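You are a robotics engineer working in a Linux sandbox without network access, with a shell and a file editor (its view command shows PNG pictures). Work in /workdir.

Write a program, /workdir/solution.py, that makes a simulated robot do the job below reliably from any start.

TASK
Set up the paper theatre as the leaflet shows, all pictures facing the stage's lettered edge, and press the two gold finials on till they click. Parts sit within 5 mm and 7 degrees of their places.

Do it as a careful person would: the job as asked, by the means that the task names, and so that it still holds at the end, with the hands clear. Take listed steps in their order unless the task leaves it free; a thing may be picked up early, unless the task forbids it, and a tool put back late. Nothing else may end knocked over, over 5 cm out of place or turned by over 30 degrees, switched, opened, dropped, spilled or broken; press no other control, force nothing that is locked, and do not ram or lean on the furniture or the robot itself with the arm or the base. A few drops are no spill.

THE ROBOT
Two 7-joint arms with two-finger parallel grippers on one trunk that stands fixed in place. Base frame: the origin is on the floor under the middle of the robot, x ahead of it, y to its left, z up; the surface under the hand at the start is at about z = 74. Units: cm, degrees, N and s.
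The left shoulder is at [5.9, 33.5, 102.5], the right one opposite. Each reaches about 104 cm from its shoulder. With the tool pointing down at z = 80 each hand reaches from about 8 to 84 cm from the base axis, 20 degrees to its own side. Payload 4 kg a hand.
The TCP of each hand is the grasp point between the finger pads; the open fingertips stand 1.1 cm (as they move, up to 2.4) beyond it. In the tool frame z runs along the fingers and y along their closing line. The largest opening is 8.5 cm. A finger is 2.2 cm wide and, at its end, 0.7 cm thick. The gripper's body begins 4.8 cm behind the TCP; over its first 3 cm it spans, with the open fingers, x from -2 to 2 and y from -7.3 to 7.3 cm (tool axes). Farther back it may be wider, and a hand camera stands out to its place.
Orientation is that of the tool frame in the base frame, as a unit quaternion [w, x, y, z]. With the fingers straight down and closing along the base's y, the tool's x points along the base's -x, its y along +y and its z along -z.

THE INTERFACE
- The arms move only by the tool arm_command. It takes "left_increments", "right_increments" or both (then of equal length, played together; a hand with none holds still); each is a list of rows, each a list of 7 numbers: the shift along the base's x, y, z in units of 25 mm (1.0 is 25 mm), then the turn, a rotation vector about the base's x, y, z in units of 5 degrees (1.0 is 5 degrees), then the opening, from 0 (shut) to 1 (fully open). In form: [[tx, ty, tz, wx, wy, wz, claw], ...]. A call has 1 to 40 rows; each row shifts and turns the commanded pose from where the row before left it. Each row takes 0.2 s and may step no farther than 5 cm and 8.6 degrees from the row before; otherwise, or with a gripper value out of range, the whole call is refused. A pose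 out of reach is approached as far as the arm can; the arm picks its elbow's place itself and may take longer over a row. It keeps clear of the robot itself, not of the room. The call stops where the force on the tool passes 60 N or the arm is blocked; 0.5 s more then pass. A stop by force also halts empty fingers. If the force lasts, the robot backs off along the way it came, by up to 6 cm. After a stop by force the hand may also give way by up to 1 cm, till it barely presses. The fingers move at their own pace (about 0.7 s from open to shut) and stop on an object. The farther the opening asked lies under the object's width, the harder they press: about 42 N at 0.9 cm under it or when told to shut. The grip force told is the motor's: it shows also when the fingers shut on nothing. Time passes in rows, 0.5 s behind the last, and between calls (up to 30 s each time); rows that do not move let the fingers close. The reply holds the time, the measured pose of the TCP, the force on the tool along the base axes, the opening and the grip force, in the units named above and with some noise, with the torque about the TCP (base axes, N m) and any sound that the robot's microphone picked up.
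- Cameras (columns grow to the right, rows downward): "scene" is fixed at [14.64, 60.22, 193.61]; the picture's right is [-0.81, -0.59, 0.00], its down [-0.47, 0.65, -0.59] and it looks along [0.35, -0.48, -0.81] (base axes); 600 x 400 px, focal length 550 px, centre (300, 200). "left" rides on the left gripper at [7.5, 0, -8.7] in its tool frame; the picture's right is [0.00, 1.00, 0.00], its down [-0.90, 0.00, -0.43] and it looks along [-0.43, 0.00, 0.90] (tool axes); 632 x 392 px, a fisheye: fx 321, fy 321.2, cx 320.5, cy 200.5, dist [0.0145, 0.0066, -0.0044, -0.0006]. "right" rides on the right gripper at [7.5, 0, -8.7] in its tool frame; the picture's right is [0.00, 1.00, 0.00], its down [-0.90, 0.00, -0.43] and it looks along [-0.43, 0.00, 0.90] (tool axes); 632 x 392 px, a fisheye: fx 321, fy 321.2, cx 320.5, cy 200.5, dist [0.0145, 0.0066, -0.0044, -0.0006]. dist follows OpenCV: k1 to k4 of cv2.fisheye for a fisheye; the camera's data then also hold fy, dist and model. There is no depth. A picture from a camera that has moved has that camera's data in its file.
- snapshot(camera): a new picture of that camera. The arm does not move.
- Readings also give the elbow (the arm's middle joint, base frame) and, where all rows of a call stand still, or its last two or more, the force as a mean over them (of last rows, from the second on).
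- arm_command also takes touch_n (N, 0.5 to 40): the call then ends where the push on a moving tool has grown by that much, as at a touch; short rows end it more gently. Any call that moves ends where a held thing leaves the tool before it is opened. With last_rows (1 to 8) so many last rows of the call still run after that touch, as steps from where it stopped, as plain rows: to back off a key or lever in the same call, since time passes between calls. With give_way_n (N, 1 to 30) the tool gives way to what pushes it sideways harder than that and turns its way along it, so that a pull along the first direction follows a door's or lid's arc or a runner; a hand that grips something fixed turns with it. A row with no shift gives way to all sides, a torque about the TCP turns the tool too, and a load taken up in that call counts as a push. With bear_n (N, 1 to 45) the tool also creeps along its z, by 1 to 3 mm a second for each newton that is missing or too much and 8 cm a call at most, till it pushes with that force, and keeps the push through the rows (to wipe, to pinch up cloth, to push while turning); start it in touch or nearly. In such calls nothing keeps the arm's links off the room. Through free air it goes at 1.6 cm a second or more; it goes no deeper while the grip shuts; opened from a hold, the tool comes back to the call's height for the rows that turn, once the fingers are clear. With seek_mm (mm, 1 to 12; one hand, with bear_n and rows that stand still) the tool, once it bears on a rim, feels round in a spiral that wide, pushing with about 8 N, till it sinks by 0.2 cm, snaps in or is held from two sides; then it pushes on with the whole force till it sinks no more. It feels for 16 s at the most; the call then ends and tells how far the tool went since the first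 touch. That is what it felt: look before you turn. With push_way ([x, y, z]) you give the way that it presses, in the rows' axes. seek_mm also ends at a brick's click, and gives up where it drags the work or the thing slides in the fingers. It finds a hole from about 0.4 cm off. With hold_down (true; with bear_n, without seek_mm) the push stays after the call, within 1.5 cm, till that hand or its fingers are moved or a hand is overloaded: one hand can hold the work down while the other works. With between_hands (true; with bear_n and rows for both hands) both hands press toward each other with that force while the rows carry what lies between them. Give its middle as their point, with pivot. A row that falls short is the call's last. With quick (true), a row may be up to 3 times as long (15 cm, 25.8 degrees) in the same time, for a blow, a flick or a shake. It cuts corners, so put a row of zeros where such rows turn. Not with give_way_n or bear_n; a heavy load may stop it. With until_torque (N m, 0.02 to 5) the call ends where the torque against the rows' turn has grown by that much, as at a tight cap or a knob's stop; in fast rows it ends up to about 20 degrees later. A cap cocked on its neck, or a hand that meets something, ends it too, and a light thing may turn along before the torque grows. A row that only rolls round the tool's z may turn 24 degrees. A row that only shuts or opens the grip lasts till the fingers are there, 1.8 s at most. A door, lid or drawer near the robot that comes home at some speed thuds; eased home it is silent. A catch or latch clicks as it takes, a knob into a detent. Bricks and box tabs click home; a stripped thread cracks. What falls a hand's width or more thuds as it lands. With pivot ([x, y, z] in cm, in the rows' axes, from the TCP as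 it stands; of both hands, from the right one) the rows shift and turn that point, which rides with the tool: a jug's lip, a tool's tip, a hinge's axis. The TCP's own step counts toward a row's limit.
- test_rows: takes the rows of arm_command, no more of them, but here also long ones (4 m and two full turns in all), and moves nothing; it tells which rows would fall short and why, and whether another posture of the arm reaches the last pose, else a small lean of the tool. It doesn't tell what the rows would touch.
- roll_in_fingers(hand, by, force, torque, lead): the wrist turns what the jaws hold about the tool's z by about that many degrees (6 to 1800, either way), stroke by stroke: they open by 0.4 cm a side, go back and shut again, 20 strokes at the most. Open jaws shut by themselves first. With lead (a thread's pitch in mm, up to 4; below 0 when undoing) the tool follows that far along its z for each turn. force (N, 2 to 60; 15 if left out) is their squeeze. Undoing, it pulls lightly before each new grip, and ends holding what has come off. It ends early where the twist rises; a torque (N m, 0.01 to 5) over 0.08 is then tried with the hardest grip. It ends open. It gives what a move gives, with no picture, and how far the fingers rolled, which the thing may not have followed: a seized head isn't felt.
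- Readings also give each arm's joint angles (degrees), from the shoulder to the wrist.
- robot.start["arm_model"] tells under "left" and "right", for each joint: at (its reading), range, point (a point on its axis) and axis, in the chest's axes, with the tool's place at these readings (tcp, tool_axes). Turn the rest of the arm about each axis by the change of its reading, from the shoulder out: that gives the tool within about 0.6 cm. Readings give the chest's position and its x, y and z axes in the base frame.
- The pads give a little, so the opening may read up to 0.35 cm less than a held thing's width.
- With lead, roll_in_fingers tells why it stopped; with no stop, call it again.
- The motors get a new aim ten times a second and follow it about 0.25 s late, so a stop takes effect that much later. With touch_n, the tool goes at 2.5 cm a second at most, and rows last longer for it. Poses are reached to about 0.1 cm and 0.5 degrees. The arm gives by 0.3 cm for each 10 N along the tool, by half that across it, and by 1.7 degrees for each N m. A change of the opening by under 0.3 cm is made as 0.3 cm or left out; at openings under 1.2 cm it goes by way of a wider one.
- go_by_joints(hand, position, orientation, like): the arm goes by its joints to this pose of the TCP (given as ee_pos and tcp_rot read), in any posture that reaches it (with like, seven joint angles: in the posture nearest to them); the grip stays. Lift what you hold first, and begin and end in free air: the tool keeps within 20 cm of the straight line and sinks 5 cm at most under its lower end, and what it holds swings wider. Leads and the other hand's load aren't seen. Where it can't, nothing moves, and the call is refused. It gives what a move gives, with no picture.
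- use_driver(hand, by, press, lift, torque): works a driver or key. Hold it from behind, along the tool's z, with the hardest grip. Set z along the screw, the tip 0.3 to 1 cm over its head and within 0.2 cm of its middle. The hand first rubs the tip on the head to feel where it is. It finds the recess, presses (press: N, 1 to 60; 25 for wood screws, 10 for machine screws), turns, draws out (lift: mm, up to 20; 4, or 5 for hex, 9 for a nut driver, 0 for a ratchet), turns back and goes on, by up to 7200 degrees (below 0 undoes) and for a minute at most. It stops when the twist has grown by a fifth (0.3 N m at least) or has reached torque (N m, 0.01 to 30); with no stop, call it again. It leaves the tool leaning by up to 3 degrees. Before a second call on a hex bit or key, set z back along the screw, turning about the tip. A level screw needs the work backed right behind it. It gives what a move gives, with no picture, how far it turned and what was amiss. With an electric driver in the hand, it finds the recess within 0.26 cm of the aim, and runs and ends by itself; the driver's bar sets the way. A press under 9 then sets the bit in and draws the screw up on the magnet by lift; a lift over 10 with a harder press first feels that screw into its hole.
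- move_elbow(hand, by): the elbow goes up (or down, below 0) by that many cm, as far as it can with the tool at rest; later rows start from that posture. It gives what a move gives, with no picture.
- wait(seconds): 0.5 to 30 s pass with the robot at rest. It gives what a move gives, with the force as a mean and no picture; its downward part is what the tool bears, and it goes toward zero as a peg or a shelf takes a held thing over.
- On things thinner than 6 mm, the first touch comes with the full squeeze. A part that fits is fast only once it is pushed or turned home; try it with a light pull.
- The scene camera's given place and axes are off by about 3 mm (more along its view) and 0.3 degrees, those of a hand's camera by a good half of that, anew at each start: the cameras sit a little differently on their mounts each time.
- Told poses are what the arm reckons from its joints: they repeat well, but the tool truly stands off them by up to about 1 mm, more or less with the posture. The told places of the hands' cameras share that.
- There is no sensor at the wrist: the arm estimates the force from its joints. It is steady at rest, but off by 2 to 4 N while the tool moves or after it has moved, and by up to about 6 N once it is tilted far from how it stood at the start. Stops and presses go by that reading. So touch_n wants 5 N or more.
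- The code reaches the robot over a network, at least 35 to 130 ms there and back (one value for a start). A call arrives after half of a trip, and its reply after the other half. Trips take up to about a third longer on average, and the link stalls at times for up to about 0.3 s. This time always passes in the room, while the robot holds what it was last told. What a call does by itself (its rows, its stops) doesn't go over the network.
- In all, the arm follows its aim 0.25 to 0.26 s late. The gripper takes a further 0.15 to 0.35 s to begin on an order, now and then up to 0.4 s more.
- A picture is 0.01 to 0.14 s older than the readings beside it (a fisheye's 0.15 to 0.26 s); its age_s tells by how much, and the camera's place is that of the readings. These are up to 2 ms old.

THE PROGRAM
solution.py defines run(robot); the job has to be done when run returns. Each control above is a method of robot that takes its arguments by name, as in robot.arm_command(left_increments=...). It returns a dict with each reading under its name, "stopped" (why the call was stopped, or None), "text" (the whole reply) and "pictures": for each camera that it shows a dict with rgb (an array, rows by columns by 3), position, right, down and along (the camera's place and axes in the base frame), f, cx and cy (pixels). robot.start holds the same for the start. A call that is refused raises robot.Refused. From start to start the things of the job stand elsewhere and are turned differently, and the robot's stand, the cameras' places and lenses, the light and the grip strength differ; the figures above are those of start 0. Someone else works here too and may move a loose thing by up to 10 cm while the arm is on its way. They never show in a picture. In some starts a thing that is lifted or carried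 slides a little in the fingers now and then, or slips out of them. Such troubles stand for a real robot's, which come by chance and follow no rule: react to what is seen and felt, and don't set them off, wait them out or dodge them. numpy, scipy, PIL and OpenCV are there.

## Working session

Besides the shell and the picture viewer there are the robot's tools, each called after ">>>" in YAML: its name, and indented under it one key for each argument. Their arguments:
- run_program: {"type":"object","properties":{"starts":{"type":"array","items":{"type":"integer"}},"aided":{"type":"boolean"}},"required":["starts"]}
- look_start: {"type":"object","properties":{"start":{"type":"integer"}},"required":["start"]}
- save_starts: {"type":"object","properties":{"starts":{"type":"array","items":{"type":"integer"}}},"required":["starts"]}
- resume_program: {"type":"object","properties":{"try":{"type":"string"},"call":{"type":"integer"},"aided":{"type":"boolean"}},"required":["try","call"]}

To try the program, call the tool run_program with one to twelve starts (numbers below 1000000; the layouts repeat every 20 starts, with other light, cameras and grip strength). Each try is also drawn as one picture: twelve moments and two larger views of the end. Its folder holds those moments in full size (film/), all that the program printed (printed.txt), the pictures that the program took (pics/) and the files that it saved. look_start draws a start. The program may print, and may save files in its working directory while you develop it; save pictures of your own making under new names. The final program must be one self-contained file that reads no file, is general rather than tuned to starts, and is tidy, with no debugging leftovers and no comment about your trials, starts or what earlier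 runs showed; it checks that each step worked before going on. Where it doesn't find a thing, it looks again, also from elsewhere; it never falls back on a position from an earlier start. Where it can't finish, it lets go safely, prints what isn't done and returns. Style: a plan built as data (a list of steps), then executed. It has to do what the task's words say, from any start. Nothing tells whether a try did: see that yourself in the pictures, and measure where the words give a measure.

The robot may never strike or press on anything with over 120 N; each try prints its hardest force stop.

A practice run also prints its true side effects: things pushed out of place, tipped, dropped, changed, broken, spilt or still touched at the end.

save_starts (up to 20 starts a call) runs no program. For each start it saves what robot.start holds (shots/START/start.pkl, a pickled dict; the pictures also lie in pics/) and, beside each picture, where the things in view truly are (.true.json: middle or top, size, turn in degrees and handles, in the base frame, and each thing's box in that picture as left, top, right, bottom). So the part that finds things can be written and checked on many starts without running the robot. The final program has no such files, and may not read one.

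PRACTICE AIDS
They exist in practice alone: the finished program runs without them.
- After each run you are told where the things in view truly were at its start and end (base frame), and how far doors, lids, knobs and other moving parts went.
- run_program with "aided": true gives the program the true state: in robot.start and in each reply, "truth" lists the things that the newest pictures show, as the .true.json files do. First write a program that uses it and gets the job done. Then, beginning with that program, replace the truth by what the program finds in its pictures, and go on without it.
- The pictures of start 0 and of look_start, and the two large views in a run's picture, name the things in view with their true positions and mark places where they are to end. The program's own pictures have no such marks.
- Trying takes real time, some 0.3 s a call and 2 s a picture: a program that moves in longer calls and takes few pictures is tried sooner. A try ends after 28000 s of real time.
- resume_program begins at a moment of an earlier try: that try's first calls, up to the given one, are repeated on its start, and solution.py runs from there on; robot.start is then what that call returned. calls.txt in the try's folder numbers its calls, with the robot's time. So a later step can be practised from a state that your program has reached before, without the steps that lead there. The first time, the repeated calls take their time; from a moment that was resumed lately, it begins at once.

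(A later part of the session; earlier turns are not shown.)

```bash
cd /workdir; cat src/c_vision.py; cat tmp/t32.py
```

```text
# ---------------------------------------------------------------- pictures and edge fitting

def tones(rgb):
    """Brightness, red against green and yellow against blue, on a log scale: a shadow changes only the first."""
    red, green, blue = np.moveaxis(np.log(np.asarray(rgb, np.float32) + 14), -1, 0)
    return np.stack([(red + green + blue) / 3, 2.2 * (red - green), 1.8 * ((red + green) / 2 - blue)], -1)


def sample(image, pixels):
    pixels = np.asarray(pixels, np.float32)
    flat = pixels.reshape(-1, 2)
    padded = np.zeros((-(-len(flat) // 1024) * 1024, 2), np.float32)
    padded[:len(flat)] = flat
    values = cv2.remap(image, padded.reshape(-1, 1024, 2), None, cv2.INTER_LINEAR, borderMode=cv2.BORDER_REPLICATE)
    return values.reshape(len(padded), -1)[:len(flat)].reshape(*pixels.shape[:-1], -1)


def told_pose(picture):
    return pose_from_axes(picture["position"], [picture["right"], picture["down"], picture["along"]])


class Camera:
    """A lens at a pose, and what is known to stand in its way."""

    def __init__(self, lens, pose, screens):
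        self.lens, self.pose, self.screens = lens, pose, screens

    @property
    def eye(self):
        return self.pose[:3, 3]

    def _bend(self, angle):
        k, square = self.lens["dist"], angle * angle
        return angle * (1 + square * (k[0] + square * (k[1] + square * (k[2] + square * k[3]))))

    def project(self, points, pose=None):
        local = apply(inverse(self.pose if pose is None else pose), points)
        radius = norm(local[..., :2]) + 1e-9
        angle = np.minimum(np.arctan2(radius, local[..., 2]), 1.5)
        spread = self._bend(angle) if "dist" in self.lens else np.tan(angle)
        focal = self.lens["f"], self.lens.get("fy", self.lens["f"])
        return local[..., :2] * (spread / radius)[..., None] * focal + (self.lens["cx"], self.lens["cy"])

    def frames(self, pixels, margin=5):
        size = np.array(self.lens["rgb"].shape[1::-1])
        inside = ((pixels > margin) & (pixels < size - 1 - margin)).all(-1)
        return inside & (norm(pixels - (self.lens["cx"], self.lens["cy"])) < 345)

    def sees(self, points, screens=None):
        hidden = (self.screens if screens is None else self.screens + screens).hide(self.eye, points)
        return self.frames(self.project(points)) & ~hidden


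class View(Camera):
    """One picture. The mount is how far the camera truly sits off its told pose."""

    def __init__(self, picture, mount, screens):
        self.told = told_pose(picture)
        super().__init__(picture, self.told @ nudge(mount), screens)
        self.rgb = cv2.GaussianBlur(picture["rgb"].astype(np.float32), (0, 0), 0.7)
        self.tones = tones(self.rgb).astype(np.float32)


class Edges(namedtuple("Edges", "points along outward step trust")):
    """Samples of a thing's edges in its own frame.

    step is the change of tones from inside to outside (zeros where only a change of any kind is expected);
    trust tells how far the change of brightness counts.
    """

    @classmethod
    def of(cls, points, along, outward, step=(0, 0, 0), trust=1.0):
        points = np.asarray(points, float).reshape(-1, 3)
        fill = np.ones((len(points), 1))
        return cls(points, fill * along, fill * outward, fill * step, fill[:, 0] * trust)

    @classmethod
    def line(cls, start, end, outward, step, trust=1.0, spacing=0.5):
        start, end = np.array(start, float), np.array(end, float)
        count = max(1, int(round(norm(end - start) / spacing)))
        share = (np.arange(count)[:, None] + 0.5) / count
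        return cls.of(start + share * (end - start), unit(end - start), outward, step, trust)

    @classmethod
    def ring(cls, middle, radius, step, trust=1.0, count=16):
        angle = np.arange(count) * 2 * np.pi / count
        outward = np.stack([np.cos(angle), np.sin(angle), 0 * angle], 1)
        return cls.of(middle + radius * outward, np.cross(UP, outward), outward, step, trust)

    @classmethod
    def joined(cls, sets):
        return cls(*(np.concatenate(column) for column in zip(*sets)))

    def only(self, chosen):
        return Edges(*(column[chosen] for column in self))

    def moved(self, pose):
        rotation = pose[:3, :3].T
        return Edges(apply(pose, self.points), self.along @ rotation, self.outward @ rotation, self.step, self.trust)


def in_picture(view, edges):
    """Where edges (in the base frame) lie in the picture, with the outward normal there."""
    pixels = view.project(edges.points)
    along = unit(view.project(edges.points + 0.02 * edges.along) - pixels)
    normals = along[:, ::-1] * (1, -1)
    outward = view.project(edges.points + 0.02 * edges.outward) - pixels
    return pixels, normals * np.where((normals * outward).sum(1) < 0, -1, 1)[:, None]


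def agreement(change, step, trust):
    """From -1 to 1: how well seen changes of tones agree with the expected steps."""
    weight = np.stack([trust, np.ones_like(trust), np.ones_like(trust)], -1)
    change, step = change * weight, unit(step * weight)
    size = norm(change)
    return np.where(norm(step) > 0.5, (change * step).sum(-1), 0.8 * size) / np.sqrt(size ** 2 + 0.1 ** 2)


Marks = namedtuple("Marks", "view points pixels normals weights expected")


def mark_edges(view, edges, pose, span, screens=None):
    """Searches the picture across each edge sample, span cm to either side."""
    world = edges.moved(pose)
    seen = view.sees(world.points, screens)
    edges, world = edges.only(seen), world.only(seen)
    if not seen.any():
        return Marks(view, np.zeros((0, 3)), np.zeros((0, 2)), np.zeros((0, 2)), np.zeros(0), 0)
    pixels, normals = in_picture(view, world)
    reach = np.clip(span * view.lens["f"] / norm(world.points - view.eye), 1.6, 24)
    offsets = np.arange(-np.ceil(reach.max()) - 2, np.ceil(reach.max()) + 2.1, 0.5)
    lines = pixels[:, None] + offsets[None, :, None] * normals[:, None]
    sideways = (normals[:, ::-1] * (1, -1))[:, None]
    rgb = sum(sample(view.rgb, lines + side * sideways) for side in (-1.2, 0, 1.2)) / 3
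    tone = tones(rgb)
    change, offsets = tone[:, 4:] - tone[:, :-4], offsets[2:-2]
    fits = agreement(change, edges.step[:, None], edges.trust[:, None])
    merit = fits * np.abs(fits) * norm(change) ** 0.5 * np.exp(-0.5 * (offsets / reach[:, None]) ** 2)
    best = np.clip(np.where(np.abs(offsets) <= reach[:, None], merit, -9).argmax(1), 2, len(offsets) - 3)
    rows = np.arange(len(best))
    slope = rgb[:, 3:-1] - rgb[:, 1:-3]
    slope = (slope * unit(rgb[rows, best + 4] - rgb[rows, best])[:, None]).sum(-1)
    for _ in range(2):
        climb = np.stack([slope[rows, best + i] for i in (-1, 0, 1)]).argmax(0) - 1
        best = np.clip(best + climb, 1, len(offsets) - 2)
    before, peak, after = (slope[rows, best + i] for i in (-1, 0, 1))
    bend = np.minimum(before - 2 * peak + after, -1e-6)
    found = offsets[best] + 0.5 * np.clip(0.5 * (before - after) / bend, -0.6, 0.6)
    weights = fits[rows, best]
    good = (weights > 0.35) & (peak >= before) & (peak >= after) & (np.abs(found) <= reach + 0.5)
    return Marks(view, edges.points[good], (pixels + found[:, None] * normals)[good], normals[good],
                 weights[good], len(rows))


def misses(marks, pose, camera=None):
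    """How many pixels each marked edge lies off the thing at this pose."""
    return ((marks.view.project(apply(pose, marks.points), camera) - marks.pixels) * marks.normals).sum(1)


def softened(residuals, scale):
    """Residuals shrunk so that least squares on them all but ignores the outliers."""
    return residuals * scale / np.sqrt(scale ** 2 + residuals ** 2)


class Fit(namedtuple("Fit", "pose count expected")):
    """A pose, with how many edge samples were met of those expected."""

    @classmethod
    def of(cls, pose, marks):
        return cls(pose, sum(int((np.abs(misses(mark, pose)) < 1.1).sum()) for mark in marks),
                   sum(mark.expected for mark in marks))

    @property
    def share(self):
        return self.count / max(1, self.expected)


def fit_pose(edges_of, pose, views, leeway, spans=(0.5, 0.25, 0.1), screens=None):
    """Refines a pose till the thing's edges lie on those in the pictures.

    edges_of gives the edges seen from an eye in the thing's frame. leeway is how far the pose may be off
    in each of its six freedoms (0: not at all).
    """
    leeway = np.array(leeway, float)
    free = leeway > 0
    values, first = np.zeros(free.sum()), pose

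    def pose_at(values):
        six = np.zeros(6)
        six[free] = values * leeway[free]
        return first @ nudge(six)

    for span in spans:
        marks = [mark_edges(view, edges_of(apply(inverse(pose), view.eye)), pose, span, screens) for view in views]
        if sum(len(mark.points) for mark in marks) < 4:
            break
        scales = [max(0.7, 0.4 * span * mark.view.lens["f"] / norm(mark.view.eye - pose[:3, 3])) for mark in marks]

        def residuals(values):
            trial = pose_at(values)
            return np.concatenate([softened(misses(mark, trial), scale) * mark.weights
                                   for mark, scale in zip(marks, scales)] + [values])

        values = least_squares(residuals, values, method="lm", max_nfev=25 * (1 + len(values)), xtol=1e-4, ftol=1e-5).x
        pose = pose_at(values)
    return Fit.of(pose, marks)


def fit_mount(edges_of, pose, views, mount):
    """Finds how a hand's camera sits from its views of one level thing; gives the mount and the thing's pose."""
    leeway = np.concatenate([(2, 2, 5), (0.2, 0.2, 0.25, 0.2, 0.2, 0.2), np.full(3 * len(views), 0.02)])
    values, first = np.concatenate([np.zeros(3), mount, np.zeros(3 * len(views))]) / leeway, pose

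    def unpack(values):
        values = values * leeway
        cameras = [shift(*wobble) @ view.told @ nudge(values[3:9]) for view, wobble in zip(views, values[9:].reshape(-1, 3))]
        return first @ placed(values[0], values[1], 0, values[2]), values[3:9], cameras

    for span in (0.5, 0.25, 0.1):
        marks = [mark_edges(view, edges_of(apply(inverse(pose), view.eye)), pose, span) for view in views]

        def residuals(values):
            trial, _, cameras = unpack(values)
            return np.concatenate([softened(misses(mark, trial, camera), max(0.8, 6 * span)) * mark.weights
                                   for mark, camera in zip(marks, cameras)] + [values])

        values = least_squares(residuals, values, method="lm", xtol=1e-4, ftol=1e-5).x
        pose, mount, cameras = unpack(values)
        for view, camera in zip(views, cameras):
            view.pose = camera
    return mount, Fit.of(pose, marks)


def match_poses(edges_of, poses, views, blur=0.0, screens=None, most=120):
    """A score for each of many like poses: how well the edges agree with the pictures, blurred by so many cm."""
    poses = np.asarray(poses)
    middle = poses[len(poses) // 2]
    total, count = np.zeros(len(poses)), np.zeros(len(poses))
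    for view in views:
        edges = edges_of(apply(inverse(middle), view.eye))
        edges = edges.only(view.sees(apply(middle, edges.points), screens))
        if not len(edges.points):
            continue
        edges = edges.only(slice(None, None, -(-len(edges.points) // most)))
        width = max(1.2, blur * view.lens["f"] / norm(middle[:3, 3] - view.eye))
        image = cv2.GaussianBlur(view.tones, (0, 0), 0.6 * width) if width > 1.2 else view.tones
        points = edges.points @ poses[:, :3, :3].transpose(0, 2, 1) + poses[:, None, :3, 3]
        pixels = view.project(points)
        normals = width * in_picture(view, edges.moved(middle))[1]
        change = sample(image, pixels + normals) - sample(image, pixels - normals)
        fits, plain = agreement(change, edges.step, edges.trust) * view.frames(pixels), ~edges.step.any(1)
        total += fits[:, ~plain].sum(1) + 1.25 * norm((fits[:, plain, None] * unit(change[:, plain])).sum(1))
        count += len(edges.points)
    return total / np.maximum(count, 1)


def sweep_level(views, edges, height, area, yaws, keep=6):
    """The likeliest poses of a level outline at this height, anywhere in the area (x0, x1, y0, y1)."""
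    cell, rim = 0.5, 21.0
    xs, ys = np.arange(area[0] - rim, area[1] + rim, cell), np.arange(area[2] - rim, area[3] + rim, cell)
    ground = np.stack([*np.meshgrid(xs, ys), np.full((len(ys), len(xs)), height)], -1)
    weight = np.array([edges.trust[0], 1, 1], np.float32)
    step = unit(edges.step[0] * weight)
    field, cover = np.zeros((len(ys), len(xs), 2), np.float32), np.zeros((len(ys), len(xs), 1), np.float32)
    for view in views:
        seen = view.sees(ground.reshape(-1, 3)).reshape(ground.shape[:2]).astype(np.uint8)
        seen = cv2.erode(seen, np.ones((3, 3), np.uint8))[..., None]
        flat = cv2.GaussianBlur(sample(cv2.GaussianBlur(view.tones, (0, 0), 1.5), view.project(ground)), (0, 0), 0.8)
        slopes = np.stack(np.gradient(flat * weight, axis=(1, 0)), 2) * 2
        field += seen * (slopes @ step) / np.sqrt((slopes ** 2).sum((2, 3)) + 0.06 ** 2)[..., None]
        cover += seen
    field /= np.maximum(cover, 1)
    size, found = int(2 * rim / cell) + 1, []
    for yaw in yaws:
        turned = edges.moved(turn(2, yaw))
        stamp = np.zeros((size, size, 2), np.float32)
        cells = np.round(turned.points[:, :2] / cell).astype(int) + size // 2
        stamp[cells[:, 1], cells[:, 0]] = turned.outward[:, :2]
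        scores = cv2.matchTemplate(field, stamp, cv2.TM_CCORR)
        for _ in range(3):
            _, score, _, (i, j) = cv2.minMaxLoc(scores)
            found.append((score, area[0] + i * cell, area[2] + j * cell, yaw))
            cv2.circle(scores, (i, j), 8, -1e9, -1)
    best = []
    for _, x, y, yaw in sorted(found, reverse=True):
        if all(np.hypot(x - other[0], y - other[1]) > 3 or abs(wrap(2 * (yaw - other[2]))) > 24 for other in best):
            best.append((x, y, yaw))
    return [placed(x, y, height, yaw) for x, y, yaw in best[:keep]]
import re,glob,sys
for f in sorted(glob.glob('/workdir/runs/034_*/log.txt')):
    L=open(f).read().split('\n')
    for i,l in enumerate(L):
        if 'slipped' in l and 'finial' not in l:
            name=l.split('the ')[1].split(' slipped')[0]; out=[]; c0=int(l[1:l.index(' ',4)].split()[0]) if False else int(re.match(r'\[ *(\d+)',l)[1])
            best={}
            for m in L[i+1:]:
                if 'fit measure_fallen' in m or 'fit find_fallen' in m or 'fit <lambda>' in m:
                    c=int(re.match(r'\[ *(\d+)',m)[1]); s=re.search(r'share ([\d.]+) n (\d+)',m); at=re.search(r' at \[([^\]]*)\]',m)[1].split()
                    v=(float(s[1]),int(s[2]),[round(float(x)) for x in at])
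                    if v[1]>70 and v>best.get(c,(0,)): best[c]=v
                if 'TROUBLE' in m and 'view of' not in m or re.search(r'op [\d.]+ (1[5-9]|[2-9]\d)\.',m): end=re.sub(r' +',' ',m)[:60]; break
            print(f.split('/')[-2],name,c0,list(best.items())[:3],end)
```

```bash
cd /workdir; sed -n 60,400p src/d_parts.py
```

```text
                ((55, 90, 125), panel(-0.65, 0.65, 1.3, 3.95)), ((200, 190, 130), panel(-1.9, -0.7, 4.55, 6.0)),
                ((200, 190, 130), panel(0.7, 1.9, 4.55, 6.0)), ((200, 190, 130), oval(0, 7.8, 0.5, 0.5))],
    "fir tree": TUFT + [(BROWN, panel(-0.52, 0.52, 2.15, 2.8)), (FIR, gable(2.85, 2.75, 7.6)),
                        (FIR, gable(2.35, 5.35, 10.1)), (FIR, gable(1.7, 7.95, 12.5))],
    "pink flower": STALK + petals(PINK, 6.35, 5, 1.35, 1.08, 0.85) + [(YELLOW, oval(0, 6.35, 0.55, 0.55))],
    "tulip": STALK + [(PURPLE, oval(0.72 * s, 6.4, 1.1, 1.85, -10 * s)) for s in (-1, 1)]
             + [(PURPLE, oval(0, 6.55, 1.0, 2.0))],
    "sunflower": STALK + petals(YELLOW, 6.35, 10, 1.5, 0.93, 0.52) + [(BROWN, oval(0, 6.35, 0.92, 0.92))],
    "snail": [(SAND, dome(0, 1.3, 2.7, 1.0)), ((150, 100, 55), oval(-0.4, 3.45, 1.8, 1.85)),
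              (SAND, oval(2.1, 2.7, 0.62, 1.25, -12))],
    "toadstool": [(GRASS, dome(0, 1.3, 2.15, 0.62)), (CREAM, panel(-0.72, 0.72, 1.9, 2.9)), (RED, dome(0, 2.88, 2.62, 2.5))]
                 + [(WHITE, oval(x, z, 0.3, 0.3)) for x, z in ((-1.4, 3.7), (1.4, 3.7), (0, 4.5), (-0.1, 3.4))],
    "arch": [(RED, dome(0, 1.25, 9.9, 3.35)), ((215, 195, 145), oval(0, 2.8, 4.4, 1.05))],
}
HANDLES = {"backdrop": (0, 13.6), "apple tree": (0, 9.6), "cottage": (0, 7.0), "fir tree": (0, 9.3),
           "pink flower": (0, 6.4), "tulip": (0, 6.5), "sunflower": (0, 6.4), "snail": (-0.3, 3.4),
           "toadstool": (0, 3.3), "arch": (0, 2.7)}

# Where the kit's two boards carry their parts: (x, y, z, yaw) on each board's top.
BOARDS = {
    "scenery board": {"backdrop": (0, 11, -TAB), "cottage": (6.5, 3, -TAB), "fir tree": (-4.5, 3, -TAB),
                      "sunflower": (-3, -4, -TAB), "tulip": (7.5, -4, -TAB), "toadstool": (4, -11, -TAB)},
    "arch board": {"apple tree": (-8.5, 9, -TAB), "pink flower": (-8.5, 0.5, -TAB), "snail": (-8.5, -8, -TAB),
                   "first post": (0.5, 3.5, -TAB), "second post": (0.5, 10.5, -TAB), "arch": (8.3, 0, 1.2, -90)},
}
RAILS = Boxes.spanning((5.8, 10.8, -8.5, -7.5, 0, 1.2), (5.8, 10.8, 7.5, 8.5, 0, 1.2))

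# The stage's slots, (x, y) on its top with the lettered edge toward -y, as the leaflet fills them.
SLOTS = {"backdrop": (0, 8.15), "apple tree": (-7.2, 4.35), "cottage": (0, 4.35), "fir tree": (7.2, 4.35),
         "pink flower": (-6.8, -0.05), "tulip": (0, -0.05), "sunflower": (6.8, -0.05),
         "snail": (-4.2, -4.65), "toadstool": (4.2, -4.65)}
POSTS, FINIALS = ("first post", "second post"), ("first finial", "second finial")
PLACES = {name: shift(x, y, -TAB) for name, (x, y) in SLOTS.items()}
PLACES["arch"] = shift(0, POST_Y, POST_SHOULDER - POST_DEPTH)
for post, finial, side in zip(POSTS, FINIALS, (1, -1)):
    PLACES[post] = shift(side * POST_X, POST_Y, -POST_DEPTH)
    PLACES[finial] = raised(PLACES[post], POST_SHOULDER + BAR[2] + BALL_HEIGHT)


def tab_half(name):
    return 8.0 if name == "backdrop" else 1.5


def slab_edges(size, to_table, eye):
    """The rim of a slab's top: against its own darker side where that shows, else against the table."""
    sides = []
    for outward in np.array([(1, 0, 0), (0, 1, 0), (-1, 0, 0), (0, -1, 0)], float):
        middle, along = outward * size / 2, np.cross(UP, outward) * size / 2
        shown = (eye - middle) @ outward / norm(eye - middle) * size[2] > 0.12
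        sides.append(Edges.line(middle - along, middle + along, outward,
                                DARKER if shown else to_table, 1.0 if shown else 0.4, spacing=0.7))
    return Edges.joined(sides)


def slot_edges(x, y, half):
    return Edges.joined([Edges.line((x - half + 0.2, y + 0.19 * s, -0.08), (x + half - 0.2, y + 0.19 * s, -0.08),
                                    (0, s, 0), BRIGHTER, spacing=0.7 if half > 2 else 0.35) for s in (-1, 1)]
                        + [Edges.of([(x + half * s, y, -0.08)] * 2, (0, 1, 0), (s, 0, 0), BRIGHTER) for s in (-1, 1)])


STAGE_HOLLOWS = Edges.joined([slot_edges(x, y, tab_half(name) + 0.05) for name, (x, y) in SLOTS.items()]
                             + [Edges.ring((s * POST_X, POST_Y, -0.08), 0.75, BRIGHTER) for s in (-1, 1)])
WOOD_TO_TABLE, GREY_TO_TABLE = (-0.3, -0.45, -0.5), (-0.2, -0.25, 0.0)


def cylinder_edges(radius, z0, z1, eye, step, trust=1.0, spacing=0.3, taper=0.0):
    """The two sides of an upright cylinder, thinner by taper at its top, as the eye sees them."""
    toward = unit(eye * (1, 1, 0))
    back = np.clip((radius - taper * (eye[2] - z0) / (z1 - z0)) / max(norm(eye[:2]), 1e-3), -0.9, 0.9)
    sides = [back * toward + s * np.sqrt(1 - back ** 2) * np.cross(UP, toward) for s in (-1, 1)]
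    return Edges.joined([Edges.line(radius * side + z0 * UP, (radius - taper) * side + z1 * UP, side, step, trust, spacing)
                         for side in sides])


def arc_edges(z, radius, toward, outward, step, trust=1.0):
    """The part of a ring round the z axis that lies toward a point."""
    ring = Edges.ring(z * UP, radius, step, trust, 24)
    return ring._replace(outward=0 * ring.outward + outward).only(ring.outward @ unit(toward * (1, 1, 0)) > 0.45)


def ball_edges(middle, radius, eye, step, trust=1.0, count=28):
    """The outline of a ball as the eye sees it."""
    toward = unit(eye - middle)
    back = radius / norm(eye - middle)
    first = unit(np.cross(toward, (0.6, 0.8, 0.01)))
    angle = np.arange(count)[:, None] * 2 * np.pi / count
    around = np.cos(angle) * first + np.sin(angle) * np.cross(toward, first)
    outward = back * toward + np.sqrt(1 - back ** 2) * around
    return Edges.of(middle + radius * outward, np.cross(toward, around), around, step, trust)


class Thing:
    """Something on the table: its look (edges), its bulk (boxes, points) and where it was last seen (pose)."""

    def __init__(self, name, boxes, points):
        self.name, self.boxes, self.points = name, boxes, points
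        self.base, self.local, self.settled = None, None, False

    @property
    def pose(self):
        if self.base is None:
            return self.local
        return None if self.base.pose is None else self.base.pose @ self.local

    def firm_points(self):
        """Its surface as an obstacle."""
        return apply(self.pose, self.points)

    def put(self, pose, base=None, settled=False):
        """Notes where it is; with a base it rides along when that is seen to have moved."""
        self.base, self.local, self.settled = base, pose if base is None else inverse(base.pose) @ pose, settled


class Leaflet(Thing):
    """An A3 sheet that leans back; its frame lies in the middle of its foot."""

    def __init__(self):
        lean = turn(0, -32)
        super().__init__("leaflet", Boxes.spanning((-21.5, 21.5, -0.5, 12, 0, 30.5)).moved(lean), np.zeros((0, 3)))
        corners = np.array([(-21, 0, 0), (21, 0, 0), (21, 0, 29.7), (-21, 0, 29.7)])
        self.rim = Edges.joined([Edges.line(start, end, np.cross((0, 1, 0), end - start), DARKER, spacing=1.0)
                                 for start, end in zip(corners, np.roll(corners, -1, 0))]).moved(lean)

    def edges(self, eye):
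        return self.rim


class Patch(Thing):
    """A piece of the table to be looked over."""

    def __init__(self, x, y, radius=10.0):
        super().__init__("table", Boxes(), np.zeros((0, 3)))
        self.focus, self.radius = np.zeros(3), radius
        self.put(shift(x, y, TABLE_Z + 3.2))

    def edges(self, eye):
        return Edges.joined([Edges.ring(self.focus, share * self.radius, BRIGHTER) for share in (0.4, 0.9)])


class Slab(Thing):
    """The stage or a board; its frame lies in the middle of its top."""

    def __init__(self, name, size, to_table, hollows=None, extras=Boxes()):
        x, y, z = size
        boxes = Boxes.spanning((-x / 2, x / 2, -y / 2, y / 2, -z, 0)) + extras
        super().__init__(name, boxes, boxes.outline(1.5))
        self.size, self.to_table, self.hollows = np.array(size), to_table, hollows
        self.top, self.focus = TABLE_Z + z, np.zeros(3)

    def edges(self, eye):
        rim = slab_edges(self.size, self.to_table, eye)
        return rim if self.hollows is None else Edges.joined([rim, self.hollows])


PLAY = 1.2                      # how much wider than a part the fingers stand around it

# A way to take a part: where the tool goes, its pose in the part's frame once it holds, and the poses that lead there.
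# A pinch is the width of a part that lies so flat that the fingertips have to feel for the table beside it.
Hold = namedtuple("Hold", "merit take grip opening pinch way", defaults=[0, None])


def grip_at(x, z, beyond, flip, tilt, thickness):
    """The tool's pose in a part's frame with the fingertips so far beyond the point (x, z)."""
    return tool_pose((x, 0, z, flip, tilt, 0)) @ shift(z=beyond - fingertip(thickness))


class Part(Thing):
    """A thing to be set in the stage.

    It offers grips (tool poses in its frame, with their merit) and variants (turns of it that change nothing
    or next to nothing, with their cost). Its leeway is how far it may stand off its place; depth is how far
    it goes into that place, and slack how much of that may be missing when it is let go. Its pecks are the
    offsets (along the fingers' faces, across them) that are tried both ways when it doesn't go in. Its falls
    are the ways it may come to rest when dropped (tipped over, turned in its plane), the likeliest first;
    its rescues are the holds, in its own frame, that get it up from there.
    """

    slack, extras, lost_at = 0.8, Boxes(), None
    pecks = ((0, 0.17), (0.27, 0), (0.22, 0.14), (0.22, -0.14), (0, 0.3), (0, 0.09))

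    def lose(self, pose):
        """Notes that it has gone from this pose."""
        self.put(None)
        self.lost_at = apply(pose, self.focus)[:2]

    def all_edges(self, eye):
        return self.edges(eye)

    def _clears(self, grip):
        """Whether nothing but the pads touches it in this grip."""
        gripper = Gripper.at(self.thickness)
        return min(gripper.body.distance(apply(inverse(grip), self.points)),
                   self.extras.distance(apply(grip, gripper.points))) > 0.35

    def waiting(self, put):
        """Where the tool waits, to look, before it goes to this pose."""
        return raised(put, self.depth + 1)

    def in_fingers(self, view, pose):
        """Its pose, corrected by as much as the camera of the hand that holds it can see."""
        return pose


class CutOut(Part):
    """A flat picture with a tab; its frame lies in the middle of the tab's lower edge."""

    thickness, depth, leeway, scale = 0.3, TAB, (0.2, 0.1, 0.03, 2.0, 0.3, 0.3), 50
    falls = [(-90, 0), (90, 0), *product((-72, 72), range(0, 360, 90)), *product((0,), range(0, 360, 24)),
             *product((-46, 46, -22, 22), range(0, 360, 45))]

    def __init__(self, name, extras=Boxes()):
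        self.layers, self.extras, (x, z) = PICTURES[name], extras, HANDLES[name]
        if name in SLOTS:
            self.layers = [(CREAM, panel(-tab_half(name) + 0.1, tab_half(name) - 0.1, 0.1, 1.3))] + self.layers
        self.paint = np.full((18 * self.scale, 24 * self.scale), -1, np.int32)
        for index, (_, shape) in enumerate(self.layers):
            cv2.fillPoly(self.paint, [self._cells(shape)], index)
        filled = cv2.dilate((self.paint >= 0).astype(np.uint8), cv2.getStructuringElement(cv2.MORPH_ELLIPSE, (13, 13)))
        self.rim = cv2.findContours(filled, cv2.RETR_EXTERNAL, cv2.CHAIN_APPROX_NONE)[0][0][::4, 0] / self.scale - (12, 1)
        inner = np.argwhere(filled[::self.scale, ::self.scale])[:, ::-1] - (12, 1)
        flat = np.concatenate([self.rim[::5], inner])
        low, high = flat.min(0), flat.max(0)
        super().__init__(name, Boxes.spanning((low[0], high[0], -0.15, 0.15, low[1], high[1])) + extras,
                         np.concatenate([np.insert(flat, 1, 0, 1), extras.outline(0.7)]))
        self.face = Edges.joined([self._layer_edges(index) for index in range(len(self.layers))])
        self.focus = np.array([0, 0, 0.6 * high[1]])
        self.variants = [(shift(z=TAB) @ turn(0, np.clip(lean, -2, 2)) @ shift(z=z - TAB)
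                          @ turn(0, lean - np.clip(lean, -2, 2)) @ shift(z=-z), abs(lean))
                         for lean in (0, -2, 2, -3.5, 3.5, -5, 5, -7, 7)]
        grips = [(grip_at(x, z, beyond, flip, tilt, self.thickness), tilt)
                 for beyond, flip, tilt in product((1.7, 1.1, 0.5, -0.1, -0.7), (0, 180), range(-40, 41, 10))]
        self.grips = [(grip, min(self._covered(grip), 6) / 2 - abs(tilt) / 25) for grip, tilt in grips
                      if self._covered(grip) > 2.3 and self._clears(grip)]

    def firm_points(self):
        """Settled in the stage it has play: whichever way it leans, it gives way to a hand that works in front of it."""
        if not self.settled or self.name not in SLOTS:
            return super().firm_points()
        return apply(self.base.pose @ PLACES[self.name] @ turn(0, -1.5), self.points)

    def _cells(self, flat):
        return np.round((np.asarray(flat) + (12, 1)) * self.scale).astype(np.int32)

    def layer_at(self, flat):
        cells = np.clip(self._cells(flat), 0, np.array(self.paint.shape[::-1]) - 1)
        return self.paint[cells[..., 1], cells[..., 0]]

    def _covered(self, grip):
        """How many square cm of the picture a pad covers."""
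        x, z = np.meshgrid(np.arange(-1, 1.1, 0.2), fingertip(self.thickness) - np.arange(0.1, 3.7, 0.2))
        return 0.04 * (self.layer_at(apply(grip, np.stack([x, 0 * x, z], -1))[..., ::2]) >= 0).sum()

    def rescues(self):
        outline = np.concatenate([np.insert(self.rim, 1, 0, 1), self.extras.outline(0.1)])
        return [*self._scoops(outline), *self._pinches(outline)]

    def _scoops(self, outline):
        """Holds on its faces, from all round. The fingers may come in aslant under an edge, and turn it as they shut."""
        for angle in range(0, 360, 18):
            across, _, along = apply(turn(1, -angle), outline).T
            for middle, beyond, flip in product(np.linspace(across.min(), across.max(), 9)[1:-1], (1.0, 2.2), (0, 180)):
                edge = turn(1, angle) @ shift(middle, 0, along[np.abs(across - middle) < 1.1].max())
                fingers = grip_at(0, 0, beyond, flip, 0, self.thickness)
                covered, lever = self._covered(edge @ fingers), norm(edge[:3, 3] - self.focus)
                for slant in (0, -20, 20, -35, 35, -50, 50) if covered > 1.6 and self._clears(edge @ fingers) else ():
                    opening = self.thickness + beyond * np.tan(np.radians(abs(slant))) + PLAY
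                    take = edge @ turn(0, slant) @ shift(y=np.sign(slant) * (0.45 - opening / 2)) @ fingers
                    yield Hold(covered / 2 - lever / 8 - abs(slant) / 12, take, edge @ fingers, opening)

    def _pinches(self, outline):
        """Holds across its edges."""
        for angle in range(-75, 91, 15):
            across, _, along = apply(turn(1, -angle), outline).T
            for middle in np.arange(along.min(), along.max(), 0.4):
                aside = np.abs(along - middle)
                ends = [np.where(aside < 1.35, side * across - 0.15 * aside, -99).argmax() for side in (-1, 1)]
                width, spot = np.ptp(across[ends]), turn(1, angle) @ shift(across[ends].mean(), 0, middle)
                merit = -aside[ends].max() - abs(angle) / 60 - norm(spot[:3, 3] - self.focus) / 8
                for side, flip, tilt in product((-90, 90), (-90, 90), (0, -14, 14)):
                    if 1 < width < 7.2 and aside[ends].max() < 0.6:
                        grip = spot @ turn(0, side) @ grip_at(0, 0, -0.3, flip, tilt, width)
                        yield Hold(merit - abs(tilt) / 12, grip, grip, width + PLAY, width)

    def _layer_edges(self, index):
        """The edges of one coloured shape where it lies on top and stands out against what is beside it."""
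        shape = self.layers[index][1]
        closed = np.concatenate([shape, shape[:1]])
        run = np.concatenate([[0], np.cumsum(norm(np.diff(closed, axis=0)))])
        spots = np.arange(0.13, run[-1], 0.6 if run[-1] > 20 else 0.28)
        flat = np.stack([np.interp(spots, run, closed[:, i]) for i in (0, 1)], 1)
        along = unit(np.diff(closed, axis=0))[np.searchsorted(run, spots) - 1]
        outward = along[:, ::-1] * (1, -1)
        colours = tones([colour for colour, _ in self.layers] + [CREAM])
        step = colours[self.layer_at(flat + 0.1 * outward)] - colours[index]
        keep = (self.layer_at(flat - 0.06 * outward) == index) & (norm(step) > 0.35)
        return Edges.of(np.insert(flat, 1, -0.15, 1), np.insert(along, 1, 0, 1), np.insert(outward, 1, 0, 1),
                        step, 0.8).only(keep)

    def edges(self, eye):
        """The picture's edges, if the eye is far enough in front of it."""
        return self.face.only(unit(eye - self.face.points)[:, 1] < -0.22)

    def all_edges(self, eye):
        """Those, and the outline of its plain back."""
        along = unit(np.insert(np.roll(self.rim, -1, 0) - np.roll(self.rim, 1, 0), 1, 0, 1))[::3]
        back = Edges.of(np.insert(self.rim[::3], 1, 0.15, 1), along, np.cross(along, (0, 1, 0)))
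        return Edges.joined([self.edges(eye), back.only(unit(eye - back.points)[:, 1] > 0.22)])


class Backdrop(CutOut):
    """Its tab is so long that it goes halfway in, askew, when one corner catches on the end of the slot."""

    slack, pecks = 0.4, ((0, 0.16), (0, 0.08), (0, 0.28))


class Arch(CutOut):
    """A bar with two holes under a flat crest; its frame lies in the middle of the bar's underside."""

    depth, leeway, pecks = POST_HEIGHT - POST_SHOULDER, (0.6, 0.6, 0.03, 1.0, 0.1, 2.0), ()

    def __init__(self):
        x, y, z = BAR
        super().__init__("arch", Boxes.spanning((-x, x, -y, y, 0, z)))
        self.focus, self.variants = np.array([0, 0, z]), [(np.eye(4), 0)]

    def edges(self, eye):
        """The crest's picture, the holes and the bar's outline."""
        x, y, z = BAR
        sets = [super().edges(eye)]
        if unit(eye)[2] > 0.3:
            sets += [Edges.ring((s * POST_X, 0, z), 0.46, (1, 0.3, 0), count=12) for s in (-1, 1)]
        for outward in np.array([(1, 0, 0), (0, 1, 0), (-1, 0, 0), (0, -1, 0)], float):
            middle, along = outward * BAR, np.cross(UP, outward) * BAR
            near = (eye - middle) @ outward > 0
            level = 0 if near == (eye[2] > z / 2) else z
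            side = Edges.line(middle - along + level * UP, middle + along + level * UP, outward + (2 * level - z) * UP,
                              FROM_RED, 0.4, 0.6 if outward[1] else 0.25)
            behind_crest = outward[1] and level and not near
            sets.append(side.only(np.abs(side.points[:, 0]) > (11 if behind_crest else -1)))
        return Edges.joined(sets)
```

```bash
cd /workdir; sed -n 400,505p src/d_parts.py; cat tmp/t30.py; cat tmp/fk.py; python3 tmp/t32.py | cut -c1-230
```

```text
class Post(Part):
    """A red rod with a thin peg on top; its frame lies in the middle of its foot."""

    thickness, depth, leeway, slack = 2 * POST_RADIUS, POST_DEPTH, (0.1, 0.1, 0.03, 2.0, 2.0, 0), 1.2
    variants = [(turn(2, spin), 0) for spin in range(0, 360, 20)]
    falls = [(tip, 0) for tip in (90, 82, 98, 70, 110, 55, 38, 20, 0)]

    def __init__(self, name):
        rings = [Edges.ring(z * UP, POST_RADIUS if z < POST_SHOULDER else PEG_RADIUS, BRIGHTER, count=6).points
                 for z in np.linspace(0, POST_HEIGHT, 22)]
        super().__init__(name, Boxes.spanning((-0.7, 0.7, -0.7, 0.7, 0, POST_SHOULDER),
                                              (-0.4, 0.4, -0.4, 0.4, POST_SHOULDER, POST_HEIGHT)), np.concatenate(rings))
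        self.focus = np.array([0, 0, 12.0])
        self.grips = [(grip_at(0, POST_SHOULDER - 1.9, 1.8, 0, tilt, self.thickness), 3 - abs(tilt) / 25)
                      for tilt in (0, -15, 15, 30)]

    def rescues(self):
        for z, tilt in product((4, 7, 10, 14), (-110, -90, -70, -55, -42, 42, 55, 70, 90, 110)):
            grip = grip_at(0, z, -0.3, 0, tilt, self.thickness)
            for spin in range(0, 360, 15) if self._clears(grip) else ():
                yield Hold(-abs(z - 9) / 4, turn(2, spin) @ grip, grip, self.thickness + PLAY, self.thickness)

    @staticmethod
    def band(eye):
        return Edges.joined([arc_edges(z, POST_RADIUS, eye, s * UP, TO_RED, 0.5) for z, s in zip(BAND, (-1, 1))])

    def edges(self, eye):
        return Edges.joined([cylinder_edges(POST_RADIUS, 0.3, BAND[0] - 0.2, eye, FROM_RED, 0.5, 0.4), self.band(eye)])

    def all_edges(self, eye):
        """Those, and its two ends."""
        return Edges.joined([self.edges(eye), arc_edges(0, POST_RADIUS, eye, -UP, FROM_RED, 0.5),
                             arc_edges(POST_SHOULDER, POST_RADIUS, eye, UP, FROM_RED, 0.5),
                             cylinder_edges(PEG_RADIUS, POST_SHOULDER + 0.4, POST_HEIGHT - CHAMFER, eye, (0, 0, 0))])

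    def in_fingers(self, view, pose):
        slides = [pose @ shift(z=z) for z in np.arange(-3, 2, 0.04)]
        scores = match_poses(self.band, slides, [view])
        return slides[scores.argmax()] if scores.max() > 0.5 else pose


class Finial(Part):
    """A gold ball on a collar; its frame lies in the ball's middle, with the socket toward -z."""

    thickness, depth, slack, focus = 2 * BALL_RADIUS, POST_HEIGHT - POST_SHOULDER - BAR[2], 0.65, np.zeros(3)
    leeway, pecks = (0.4, 0.4, 0.03, 0, 0, 0), ((0.28, 0), (0, 0.25), (0.55, 0), (0.2, 0.2), (0.2, -0.2))
    variants = [(turn(2, spin), 0) for spin in range(0, 360, 15)]
    clicks_before = 0               # how many clicks had been heard when it was brought to its peg

    def __init__(self, name):
        self.grips = [(grip_at(0, 0, 0.75, 0, tilt, self.thickness), 3 - abs(tilt + 20) / 20) for tilt in range(-40, 1, 10)]
        rings = [Edges.ring(z * UP, np.sqrt(BALL_RADIUS ** 2 - z ** 2), BRIGHTER, count=10).points
                 for z in (-0.55, 0, 0.55, 0.9, 1.09)]
        rings.append(Edges.ring(-BALL_HEIGHT * UP, COLLAR_RADIUS, BRIGHTER, count=10).points)
        super().__init__(name, Boxes.spanning((-0.8, 0.8, -0.8, 0.8, -BALL_HEIGHT, 0.8)), np.concatenate(rings))

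    def waiting(self, put):
        """So far behind the peg that the ball doesn't hide it."""
        ahead = put[:3, :3] @ (0.81, 0, 0.59)
        return shift(*-(2.6 + 3.1 * ahead[2]) / max(norm(ahead[:2]) ** 2, 0.25) * ahead[:2]) @ super().waiting(put)

    def in_fingers(self, view, pose):
        """The ball is seen to slide across the line of sight only."""
        x, y, z = apply(inverse(pose), view.eye)
        sight = turn(2, np.degrees(np.arctan2(y, x))) @ turn(1, np.degrees(np.arctan2(np.hypot(x, y), z)))
        fit = fit_pose(self.ball, pose @ sight, [view], self.leeway)
        return fit.pose @ inverse(sight) if fit.share > 0.4 else pose

    def peg(self, eye):
        """The outline of its peg against the arch's bar, as seen from above."""
        tip = self.depth - BALL_HEIGHT
        steep = eye[2] - tip > norm(eye[:2]) * CHAMFER / (PEG_RADIUS - TIP_RADIUS)
        near = Edges.ring(-BALL_HEIGHT * UP, PEG_RADIUS, TO_RED, 0.2, 24)
        far = Edges.ring((tip - CHAMFER * steep) * UP, PEG_RADIUS if steep else TIP_RADIUS, TO_RED, 0.2, 24)
        edges = Edges.joined([near.only(near.outward @ eye > 0), far.only(far.outward @ eye <= 0),
                              cylinder_edges(PEG_RADIUS, -BALL_HEIGHT, tip - CHAMFER, eye, TO_RED, 0.2, 0.15)])
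        rays = edges.points - eye
        behind = eye + rays * (-BALL_HEIGHT - eye[2]) / rays[:, 2:]
        return edges._replace(step=edges.step * (np.abs(behind[:, :2]) < (1.2, 0.9)).all(1, keepdims=True))

    @staticmethod
    def ball(eye):
        return ball_edges(np.zeros(3), BALL_RADIUS, eye, FROM_GOLD, 0.0)

    @staticmethod
    def _behind_collar(eye, points):
        rays = unit(points - eye)
        rise = np.where(np.abs(rays[:, 2:]) < 1e-6, 1e-6, rays[:, 2:])
        levels = np.linspace(-BALL_HEIGHT - 0.03, COLLAR_HEIGHT - BALL_HEIGHT, 8)
        return np.any([norm((eye + rays * (z - eye[2]) / rise)[:, :2]) < COLLAR_RADIUS for z in levels], 0)

    def edges(self, eye):
        """The outline of ball and collar against what lies behind them, and the socket's mouth."""
        ball = self.ball(eye)
        ball = ball.only(~self._behind_collar(eye, ball.points) & (ball.points[:, 2] > -0.7))
        mouth = -BALL_HEIGHT * UP
        rim = Edges.ring(mouth, COLLAR_RADIUS, FROM_GOLD, 0.0, 28)
        rim = rim.only((((eye - rim.points) * rim.outward).sum(1) > 0) != (eye[2] < mouth[2]))
        collar = Edges.joined([rim._replace(outward=rim.outward - UP),
                               cylinder_edges(COLLAR_RADIUS, mouth[2], mouth[2] + COLLAR_HEIGHT, eye, FROM_GOLD, 0.0, 0.12,
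                                              COLLAR_RADIUS - NECK_RADIUS)])
        collar = collar.only(norm(np.cross(unit(collar.points - eye), eye)) > BALL_RADIUS + 0.06)
        socket = Edges.ring(mouth + 0.06 * UP, SOCKET_RADIUS, BRIGHTER, count=12)
        return Edges.joined([ball, collar, socket.only(np.full(12, unit(eye - mouth)[2] < -0.5))])
"""synthetic fallen parts: t30.py seed count name,name"""
exec(open('/workdir/tmp/fk.py').read())
from scipy.optimize import minimize
seed,count=int(ARGS[0]),int(ARGS[1]); names=ARGS[2].split(',')
runs=sorted(r.split('/')[-1] for r in glob.glob('/workdir/runs/03[13]_start*'))
_print=print
def lying(rig,part,rs):
    sc=rig.scene; b,l=sc.home_of(part); home=apply(b.pose@l,part.focus); place=apply(sc.place_of(part),part.focus)
    for _ in range(200):
        t=0 if rs.rand()<.6 else rs.rand(); spot=(home*(1-t)+place*t)[:2]+rs.randn(2)*5
        com=part.points.mean(0); pts=part.points if not isinstance(part,CutOut) else np.concatenate([part.points+(0,s*.15,0) for s in(-1,1)])
        base=turn(2,rs.uniform(0,360))@turn(0,rs.choice([-90,90]))@shift(*-com)
        def pose(v):
            P=shift(*spot,0)@nudge((0,0,0,v[0],v[1],0))@base; q=apply(P,pts); return raised(P,(sc.ground(q)-q[:,2]).max())
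        v=minimize(lambda v:apply(pose(v),com)[2],(0,0),method='Nelder-Mead',options=dict(initial_simplex=[(0,0),(5,0),(0,5)],xatol=.1,fatol=.005)).x
        P=pose(v); q=apply(P,pts)
        if bulk_of(sc.standing(part)).distance(q)>.2 and bulk_of([sc.leaflet]).distance(q)>.2 and q[:,1].min()>sc.wall and np.abs(v).max()<40: return P
for k in range(seed,seed+count):
    rs=np.random.RandomState(k); name=names[k%len(names)]; name=name.replace('_',' ')
    step=[i for i,s in enumerate(PLAN) if s[-1]==name][0]
    while True:
        run=runs[rs.randint(len(runs))]; f=sorted(glob.glob(f'/workdir/runs/{run}/step{step:02d}_*'))
        if f: break
    rig=at(run,load(f[0])); part=rig.scene.parts[name]; pose=lying(rig,part,rs)
    if pose is None: continue
    part.put(None); part.lost_at=pose[:2,3]
    def find_fallen(rig,part): part.put(pose)
    print(k,run,name,apply(pose,part.focus),'up',pose[:3,2],'front',-pose[:3,1],flush=True)
    attempt(rig,set_part,PLAN[step][2],name)
"""fake robot set to a saved state"""
import sys,os,re,ast
ARGS=sys.argv[1:]
exec(open('/workdir/fake.py').read().split("if __name__")[0])
exec(open('/workdir/src/z_debug.py').read().split("def state_of")[1].split("class Spy")[0].join(["def state_of",""]))
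exec(open('/workdir/tmp/why.py').read())
def load(f): return pickle.load(open(f,'rb'))
def calls(run): return sorted(int(f[-8:-4]) for f in glob.glob(f'/workdir/runs/{run}/s[0-9]*.pkl'))
_seize=seize
def seize(rig,arm,part,hold):
    rig.robot.thick=hold.pinch or part.thickness; _seize(rig,arm,part,hold)
    print('     seize',arm.hand,aim_of(hold.take),'pinch',round(hold.pinch,1),'merit',round(hold.merit,1),'grip',aim_of(hold.grip))
pick_up=_shut
_mp=match_poses
def match_poses(edges,poses,views,*a,**k):
    if sys._getframe(1).f_code.co_name=='inspect_load':
        held=sys._getframe(1).f_locals['held']; return -np.array([gap(p,held)[0]+gap(p,held)[1] for p in poses])
    return _mp(edges,poses,views,*a,**k)
_go=Rig.go
def go(self,arm,*goals):
    try: return _go(self,arm,*goals)
    except Trouble:
        if os.environ.get('WHY'):
            print('goals',len(goals))
            for g in goals[:int(os.environ['WHY'])]: why(self,arm,g,2)
        raise
Rig.go=go
def at(run,st):
    i=int(run.split('start')[1])%20
    install(i); R=Fake(i); R.start=load(f'/workdir/runs/{run}/first.pkl'); rig=Rig(R); restore(rig,st); R.info=''
    for h,a in rig.arms.items():
        R.P[h]=a.tool.copy(); R.q[h]=a.joints.copy(); R.r[h+'_opening']=a.opening; a.sent=a.tool
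        R.r[h+'_ee_pos']=list(a.tool[:3,3]); R.r[h+'_tcp_rot']=list(np.roll(Rotation.from_matrix(a.tool[:3,:3]).as_quat(),1)); R.r[h+'_joint angles']=list(np.degrees(a.joints))
    return rig
def attempt(rig,f,*a):
    t0=time.time()
    try: f(rig,*a); print(f'     OK robot {rig.robot.t:.0f} cpu {time.time()-t0:.0f}',flush=True)
    except Trouble as e: print(f'     TROUBLE {e} robot {rig.robot.t:.0f} cpu {time.time()-t0:.0f}',[f.name for f in traceback.extract_tb(e.__traceback__)][1:],flush=True)
034_start180 backdrop 107 [(129, (0.88, 983, [67, 27, 76])), (136, (0.88, 984, [67, 27, 76]))] [144 346] arm_ l 1 [ 55.37 25.94 85.17 -86.84 -20.34 50.9 ] 
034_start180 pink flower 233 [(255, (0.91, 393, [66, -27, 74])), (261, (0.89, 387, [66, -27, 74]))] [269 629] arm_ r 1 [ 65.35 -27.12 82.73 -109.52 -10.22 2.45]
034_start180 second post 364 [(388, (0.28, 94, [78, 6, 78])), (401, (0.41, 78, [76, -13, 76])), (414, (0.37, 79, [76, 13, 75]))] [492 1240] TROUBLE the second post is nowhere to be seen
034_start181 backdrop 117 [(141, (0.82, 125, [74, 32, 90])), (147, (0.77, 155, [74, 32, 90]))] [155 366] arm_ l 1 [74.12 32.33 90.1 82.29 -0.32 1.2 ] F [-1
034_start181 arch 300 [(322, (0.93, 593, [63, -45, 77])), (328, (0.91, 755, [63, -45, 77]))] [335 750] arm_ r 1 [ 62.72 -44.85 80.8 -177.02 0.11 -0.23] F
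034_start182 first post 335 [(359, (0.85, 359, [81, -13, 75])), (365, (0.89, 584, [81, -13, 75]))] [366 727] TROUBLE no hand finds a grip on the fallen first p
034_start183 backdrop 125 [(147, (0.91, 877, [68, 32, 76])), (155, (0.91, 876, [68, 32, 76]))] [163 391] arm_ l 1 [ 57.2 31.36 85.73 90.54 10.54 -46.21] F 
034_start183 second post 318 [(340, (0.47, 93, [72, -39, 83])), (352, (0.39, 150, [74, -43, 81])), (364, (0.34, 166, [50, -16, 79]))] [389 931] arm_ r 1 [ 45.64 -31.72 77.05 -4.9 8.09 7.25] F [ 
034_start183 arch 436 [(458, (0.91, 247, [66, -41, 77])), (466, (0.94, 550, [65, -40, 77]))] [475 1099] arm_ r 1 [ 65.5 -40.29 80.8 -176.79 0.35 0.1 ] F 
034_start184 backdrop 112 [(135, (0.6, 211, [49, 8, 76])), (147, (0.84, 189, [52, -31, 76])), (153, (0.23, 267, [52, -31, 76]))] [242 638] TROUBLE the backdrop is nowhere to be seen
034_start184 pink flower 517 [(540, (0.41, 78, [69, -8, 84])), (553, (0.42, 163, [61, -6, 82])), (566, (0.41, 104, [61, 5, 77]))] [642 2092] TROUBLE the pink flower is nowhere to be seen
034_start184 arch 856 [(878, (0.47, 379, [60, 3, 78])), (891, (0.45, 460, [63, -9, 77])), (904, (0.42, 391, [60, 16, 76]))] [987 3168] TROUBLE the arch is nowhere to be seen
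034_start185 arch 335 [(359, (0.92, 202, [65, -42, 77])), (365, (0.86, 293, [65, -42, 77]))] [371 709] arm_ r 1 [ 64.8 -42.11 80.69 177.02 0.55 0.7 ] F [
034_start186 apple tree 98 [(125, (0.97, 599, [72, -18, 74])), (133, (0.95, 912, [72, -18, 74]))] [134 289] TROUBLE no hand finds a grip on the fallen apple t
034_start186 backdrop 213 [(235, (0.65, 304, [58, 14, 77])), (247, (0.37, 134, [55, -17, 80])), (260, (0.42, 351, [48, 5, 84]))] [336 835] TROUBLE the backdrop is nowhere to be seen
034_start186 first post 660 [(683, (0.5, 100, [69, -8, 78])), (696, (0.34, 141, [69, 5, 77])), (721, (0.34, 118, [61, -4, 77]))] [785 2231] TROUBLE the first post is nowhere to be seen
034_start187 pink flower 187 [(211, (0.47, 76, [67, 5, 82])), (224, (0.54, 74, [62, -8, 77])), (237, (0.37, 128, [55, 14, 76]))] [313 835] TROUBLE the pink flower is nowhere to be seen
034_start187 second post 644 [(668, (0.44, 149, [61, -11, 78])), (680, (0.31, 82, [63, -4, 78])), (693, (0.88, 346, [63, -19, 78]))] [707 2144] arm_ r 1 [ 61.75 -13.02 79.72 -79.01 -20.6 -2.38]
034_start187 arch 766 [(788, (0.94, 635, [65, -40, 77])), (794, (0.92, 798, [65, -40, 77]))] [801 2352] arm_ r 1 [ 65.02 -40.47 80.74 179.31 0.11 0.12] F
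034_start188 backdrop 112 [(136, (0.51, 406, [64, -13, 77])), (149, (0.54, 321, [76, -6, 77])), (162, (0.5, 194, [69, 37, 75]))] [238 659] TROUBLE the backdrop is nowhere to be seen
034_start189 cottage 48 [(71, (0.83, 101, [65, 26, 74])), (77, (0.79, 219, [65, 26, 74]))] [ 85 214] arm_ l 1 [ 65.16 26.26 82.07 -84.57 1.22 0.02] F [
034_start190 cottage 48 [(71, (0.56, 168, [75, 3, 77])), (84, (0.47, 96, [73, -9, 80])), (97, (0.9, 170, [64, 22, 74]))] [111 323] arm_ l 1 [ 64.28 21.87 82.05 -101.77 0.77 0.41] F 
034_start190 backdrop 185 [(209, (0.81, 136, [74, 27, 90])), (215, (0.79, 438, [74, 27, 75]))] [221 600] arm_ l 1 [ 73.54 26.59 88.88 -102.34 0.2 -0.3 ] F 
034_start190 first post 374 [(398, (0.93, 429, [70, -16, 78])), (404, (0.95, 640, [70, -16, 78]))] [411 965] arm_ r 1 [ 71.1 -5.92 79.5 -96.83 -0.24 5.43] F [-
034_start191 toadstool 216 [(239, (0.95, 474, [54, 36, 76])), (245, (0.94, 708, [54, 36, 76]))] [254 503] TROUBLE the fingers missed the toadstool
034_start191 toadstool 333 [] [355 782] arm_ r 1 [ 56.44 -20.95 79.68 -89.15 -10.15 -1.31]
034_start191 first post 388 [(411, (0.92, 437, [62, -18, 78])), (417, (0.77, 521, [62, -18, 78]))] [424 919] arm_ r 1 [ 58.87 -8.39 79.48 -68.87 -0.11 -5.91] F
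034_start191 arch 496 [(520, (0.94, 480, [65, -38, 77])), (526, (0.91, 546, [65, -38, 77]))] [536 1179] arm_ r 1 [ 64.47 -37.75 80.62 -179.54 -0.23 0.57]
```

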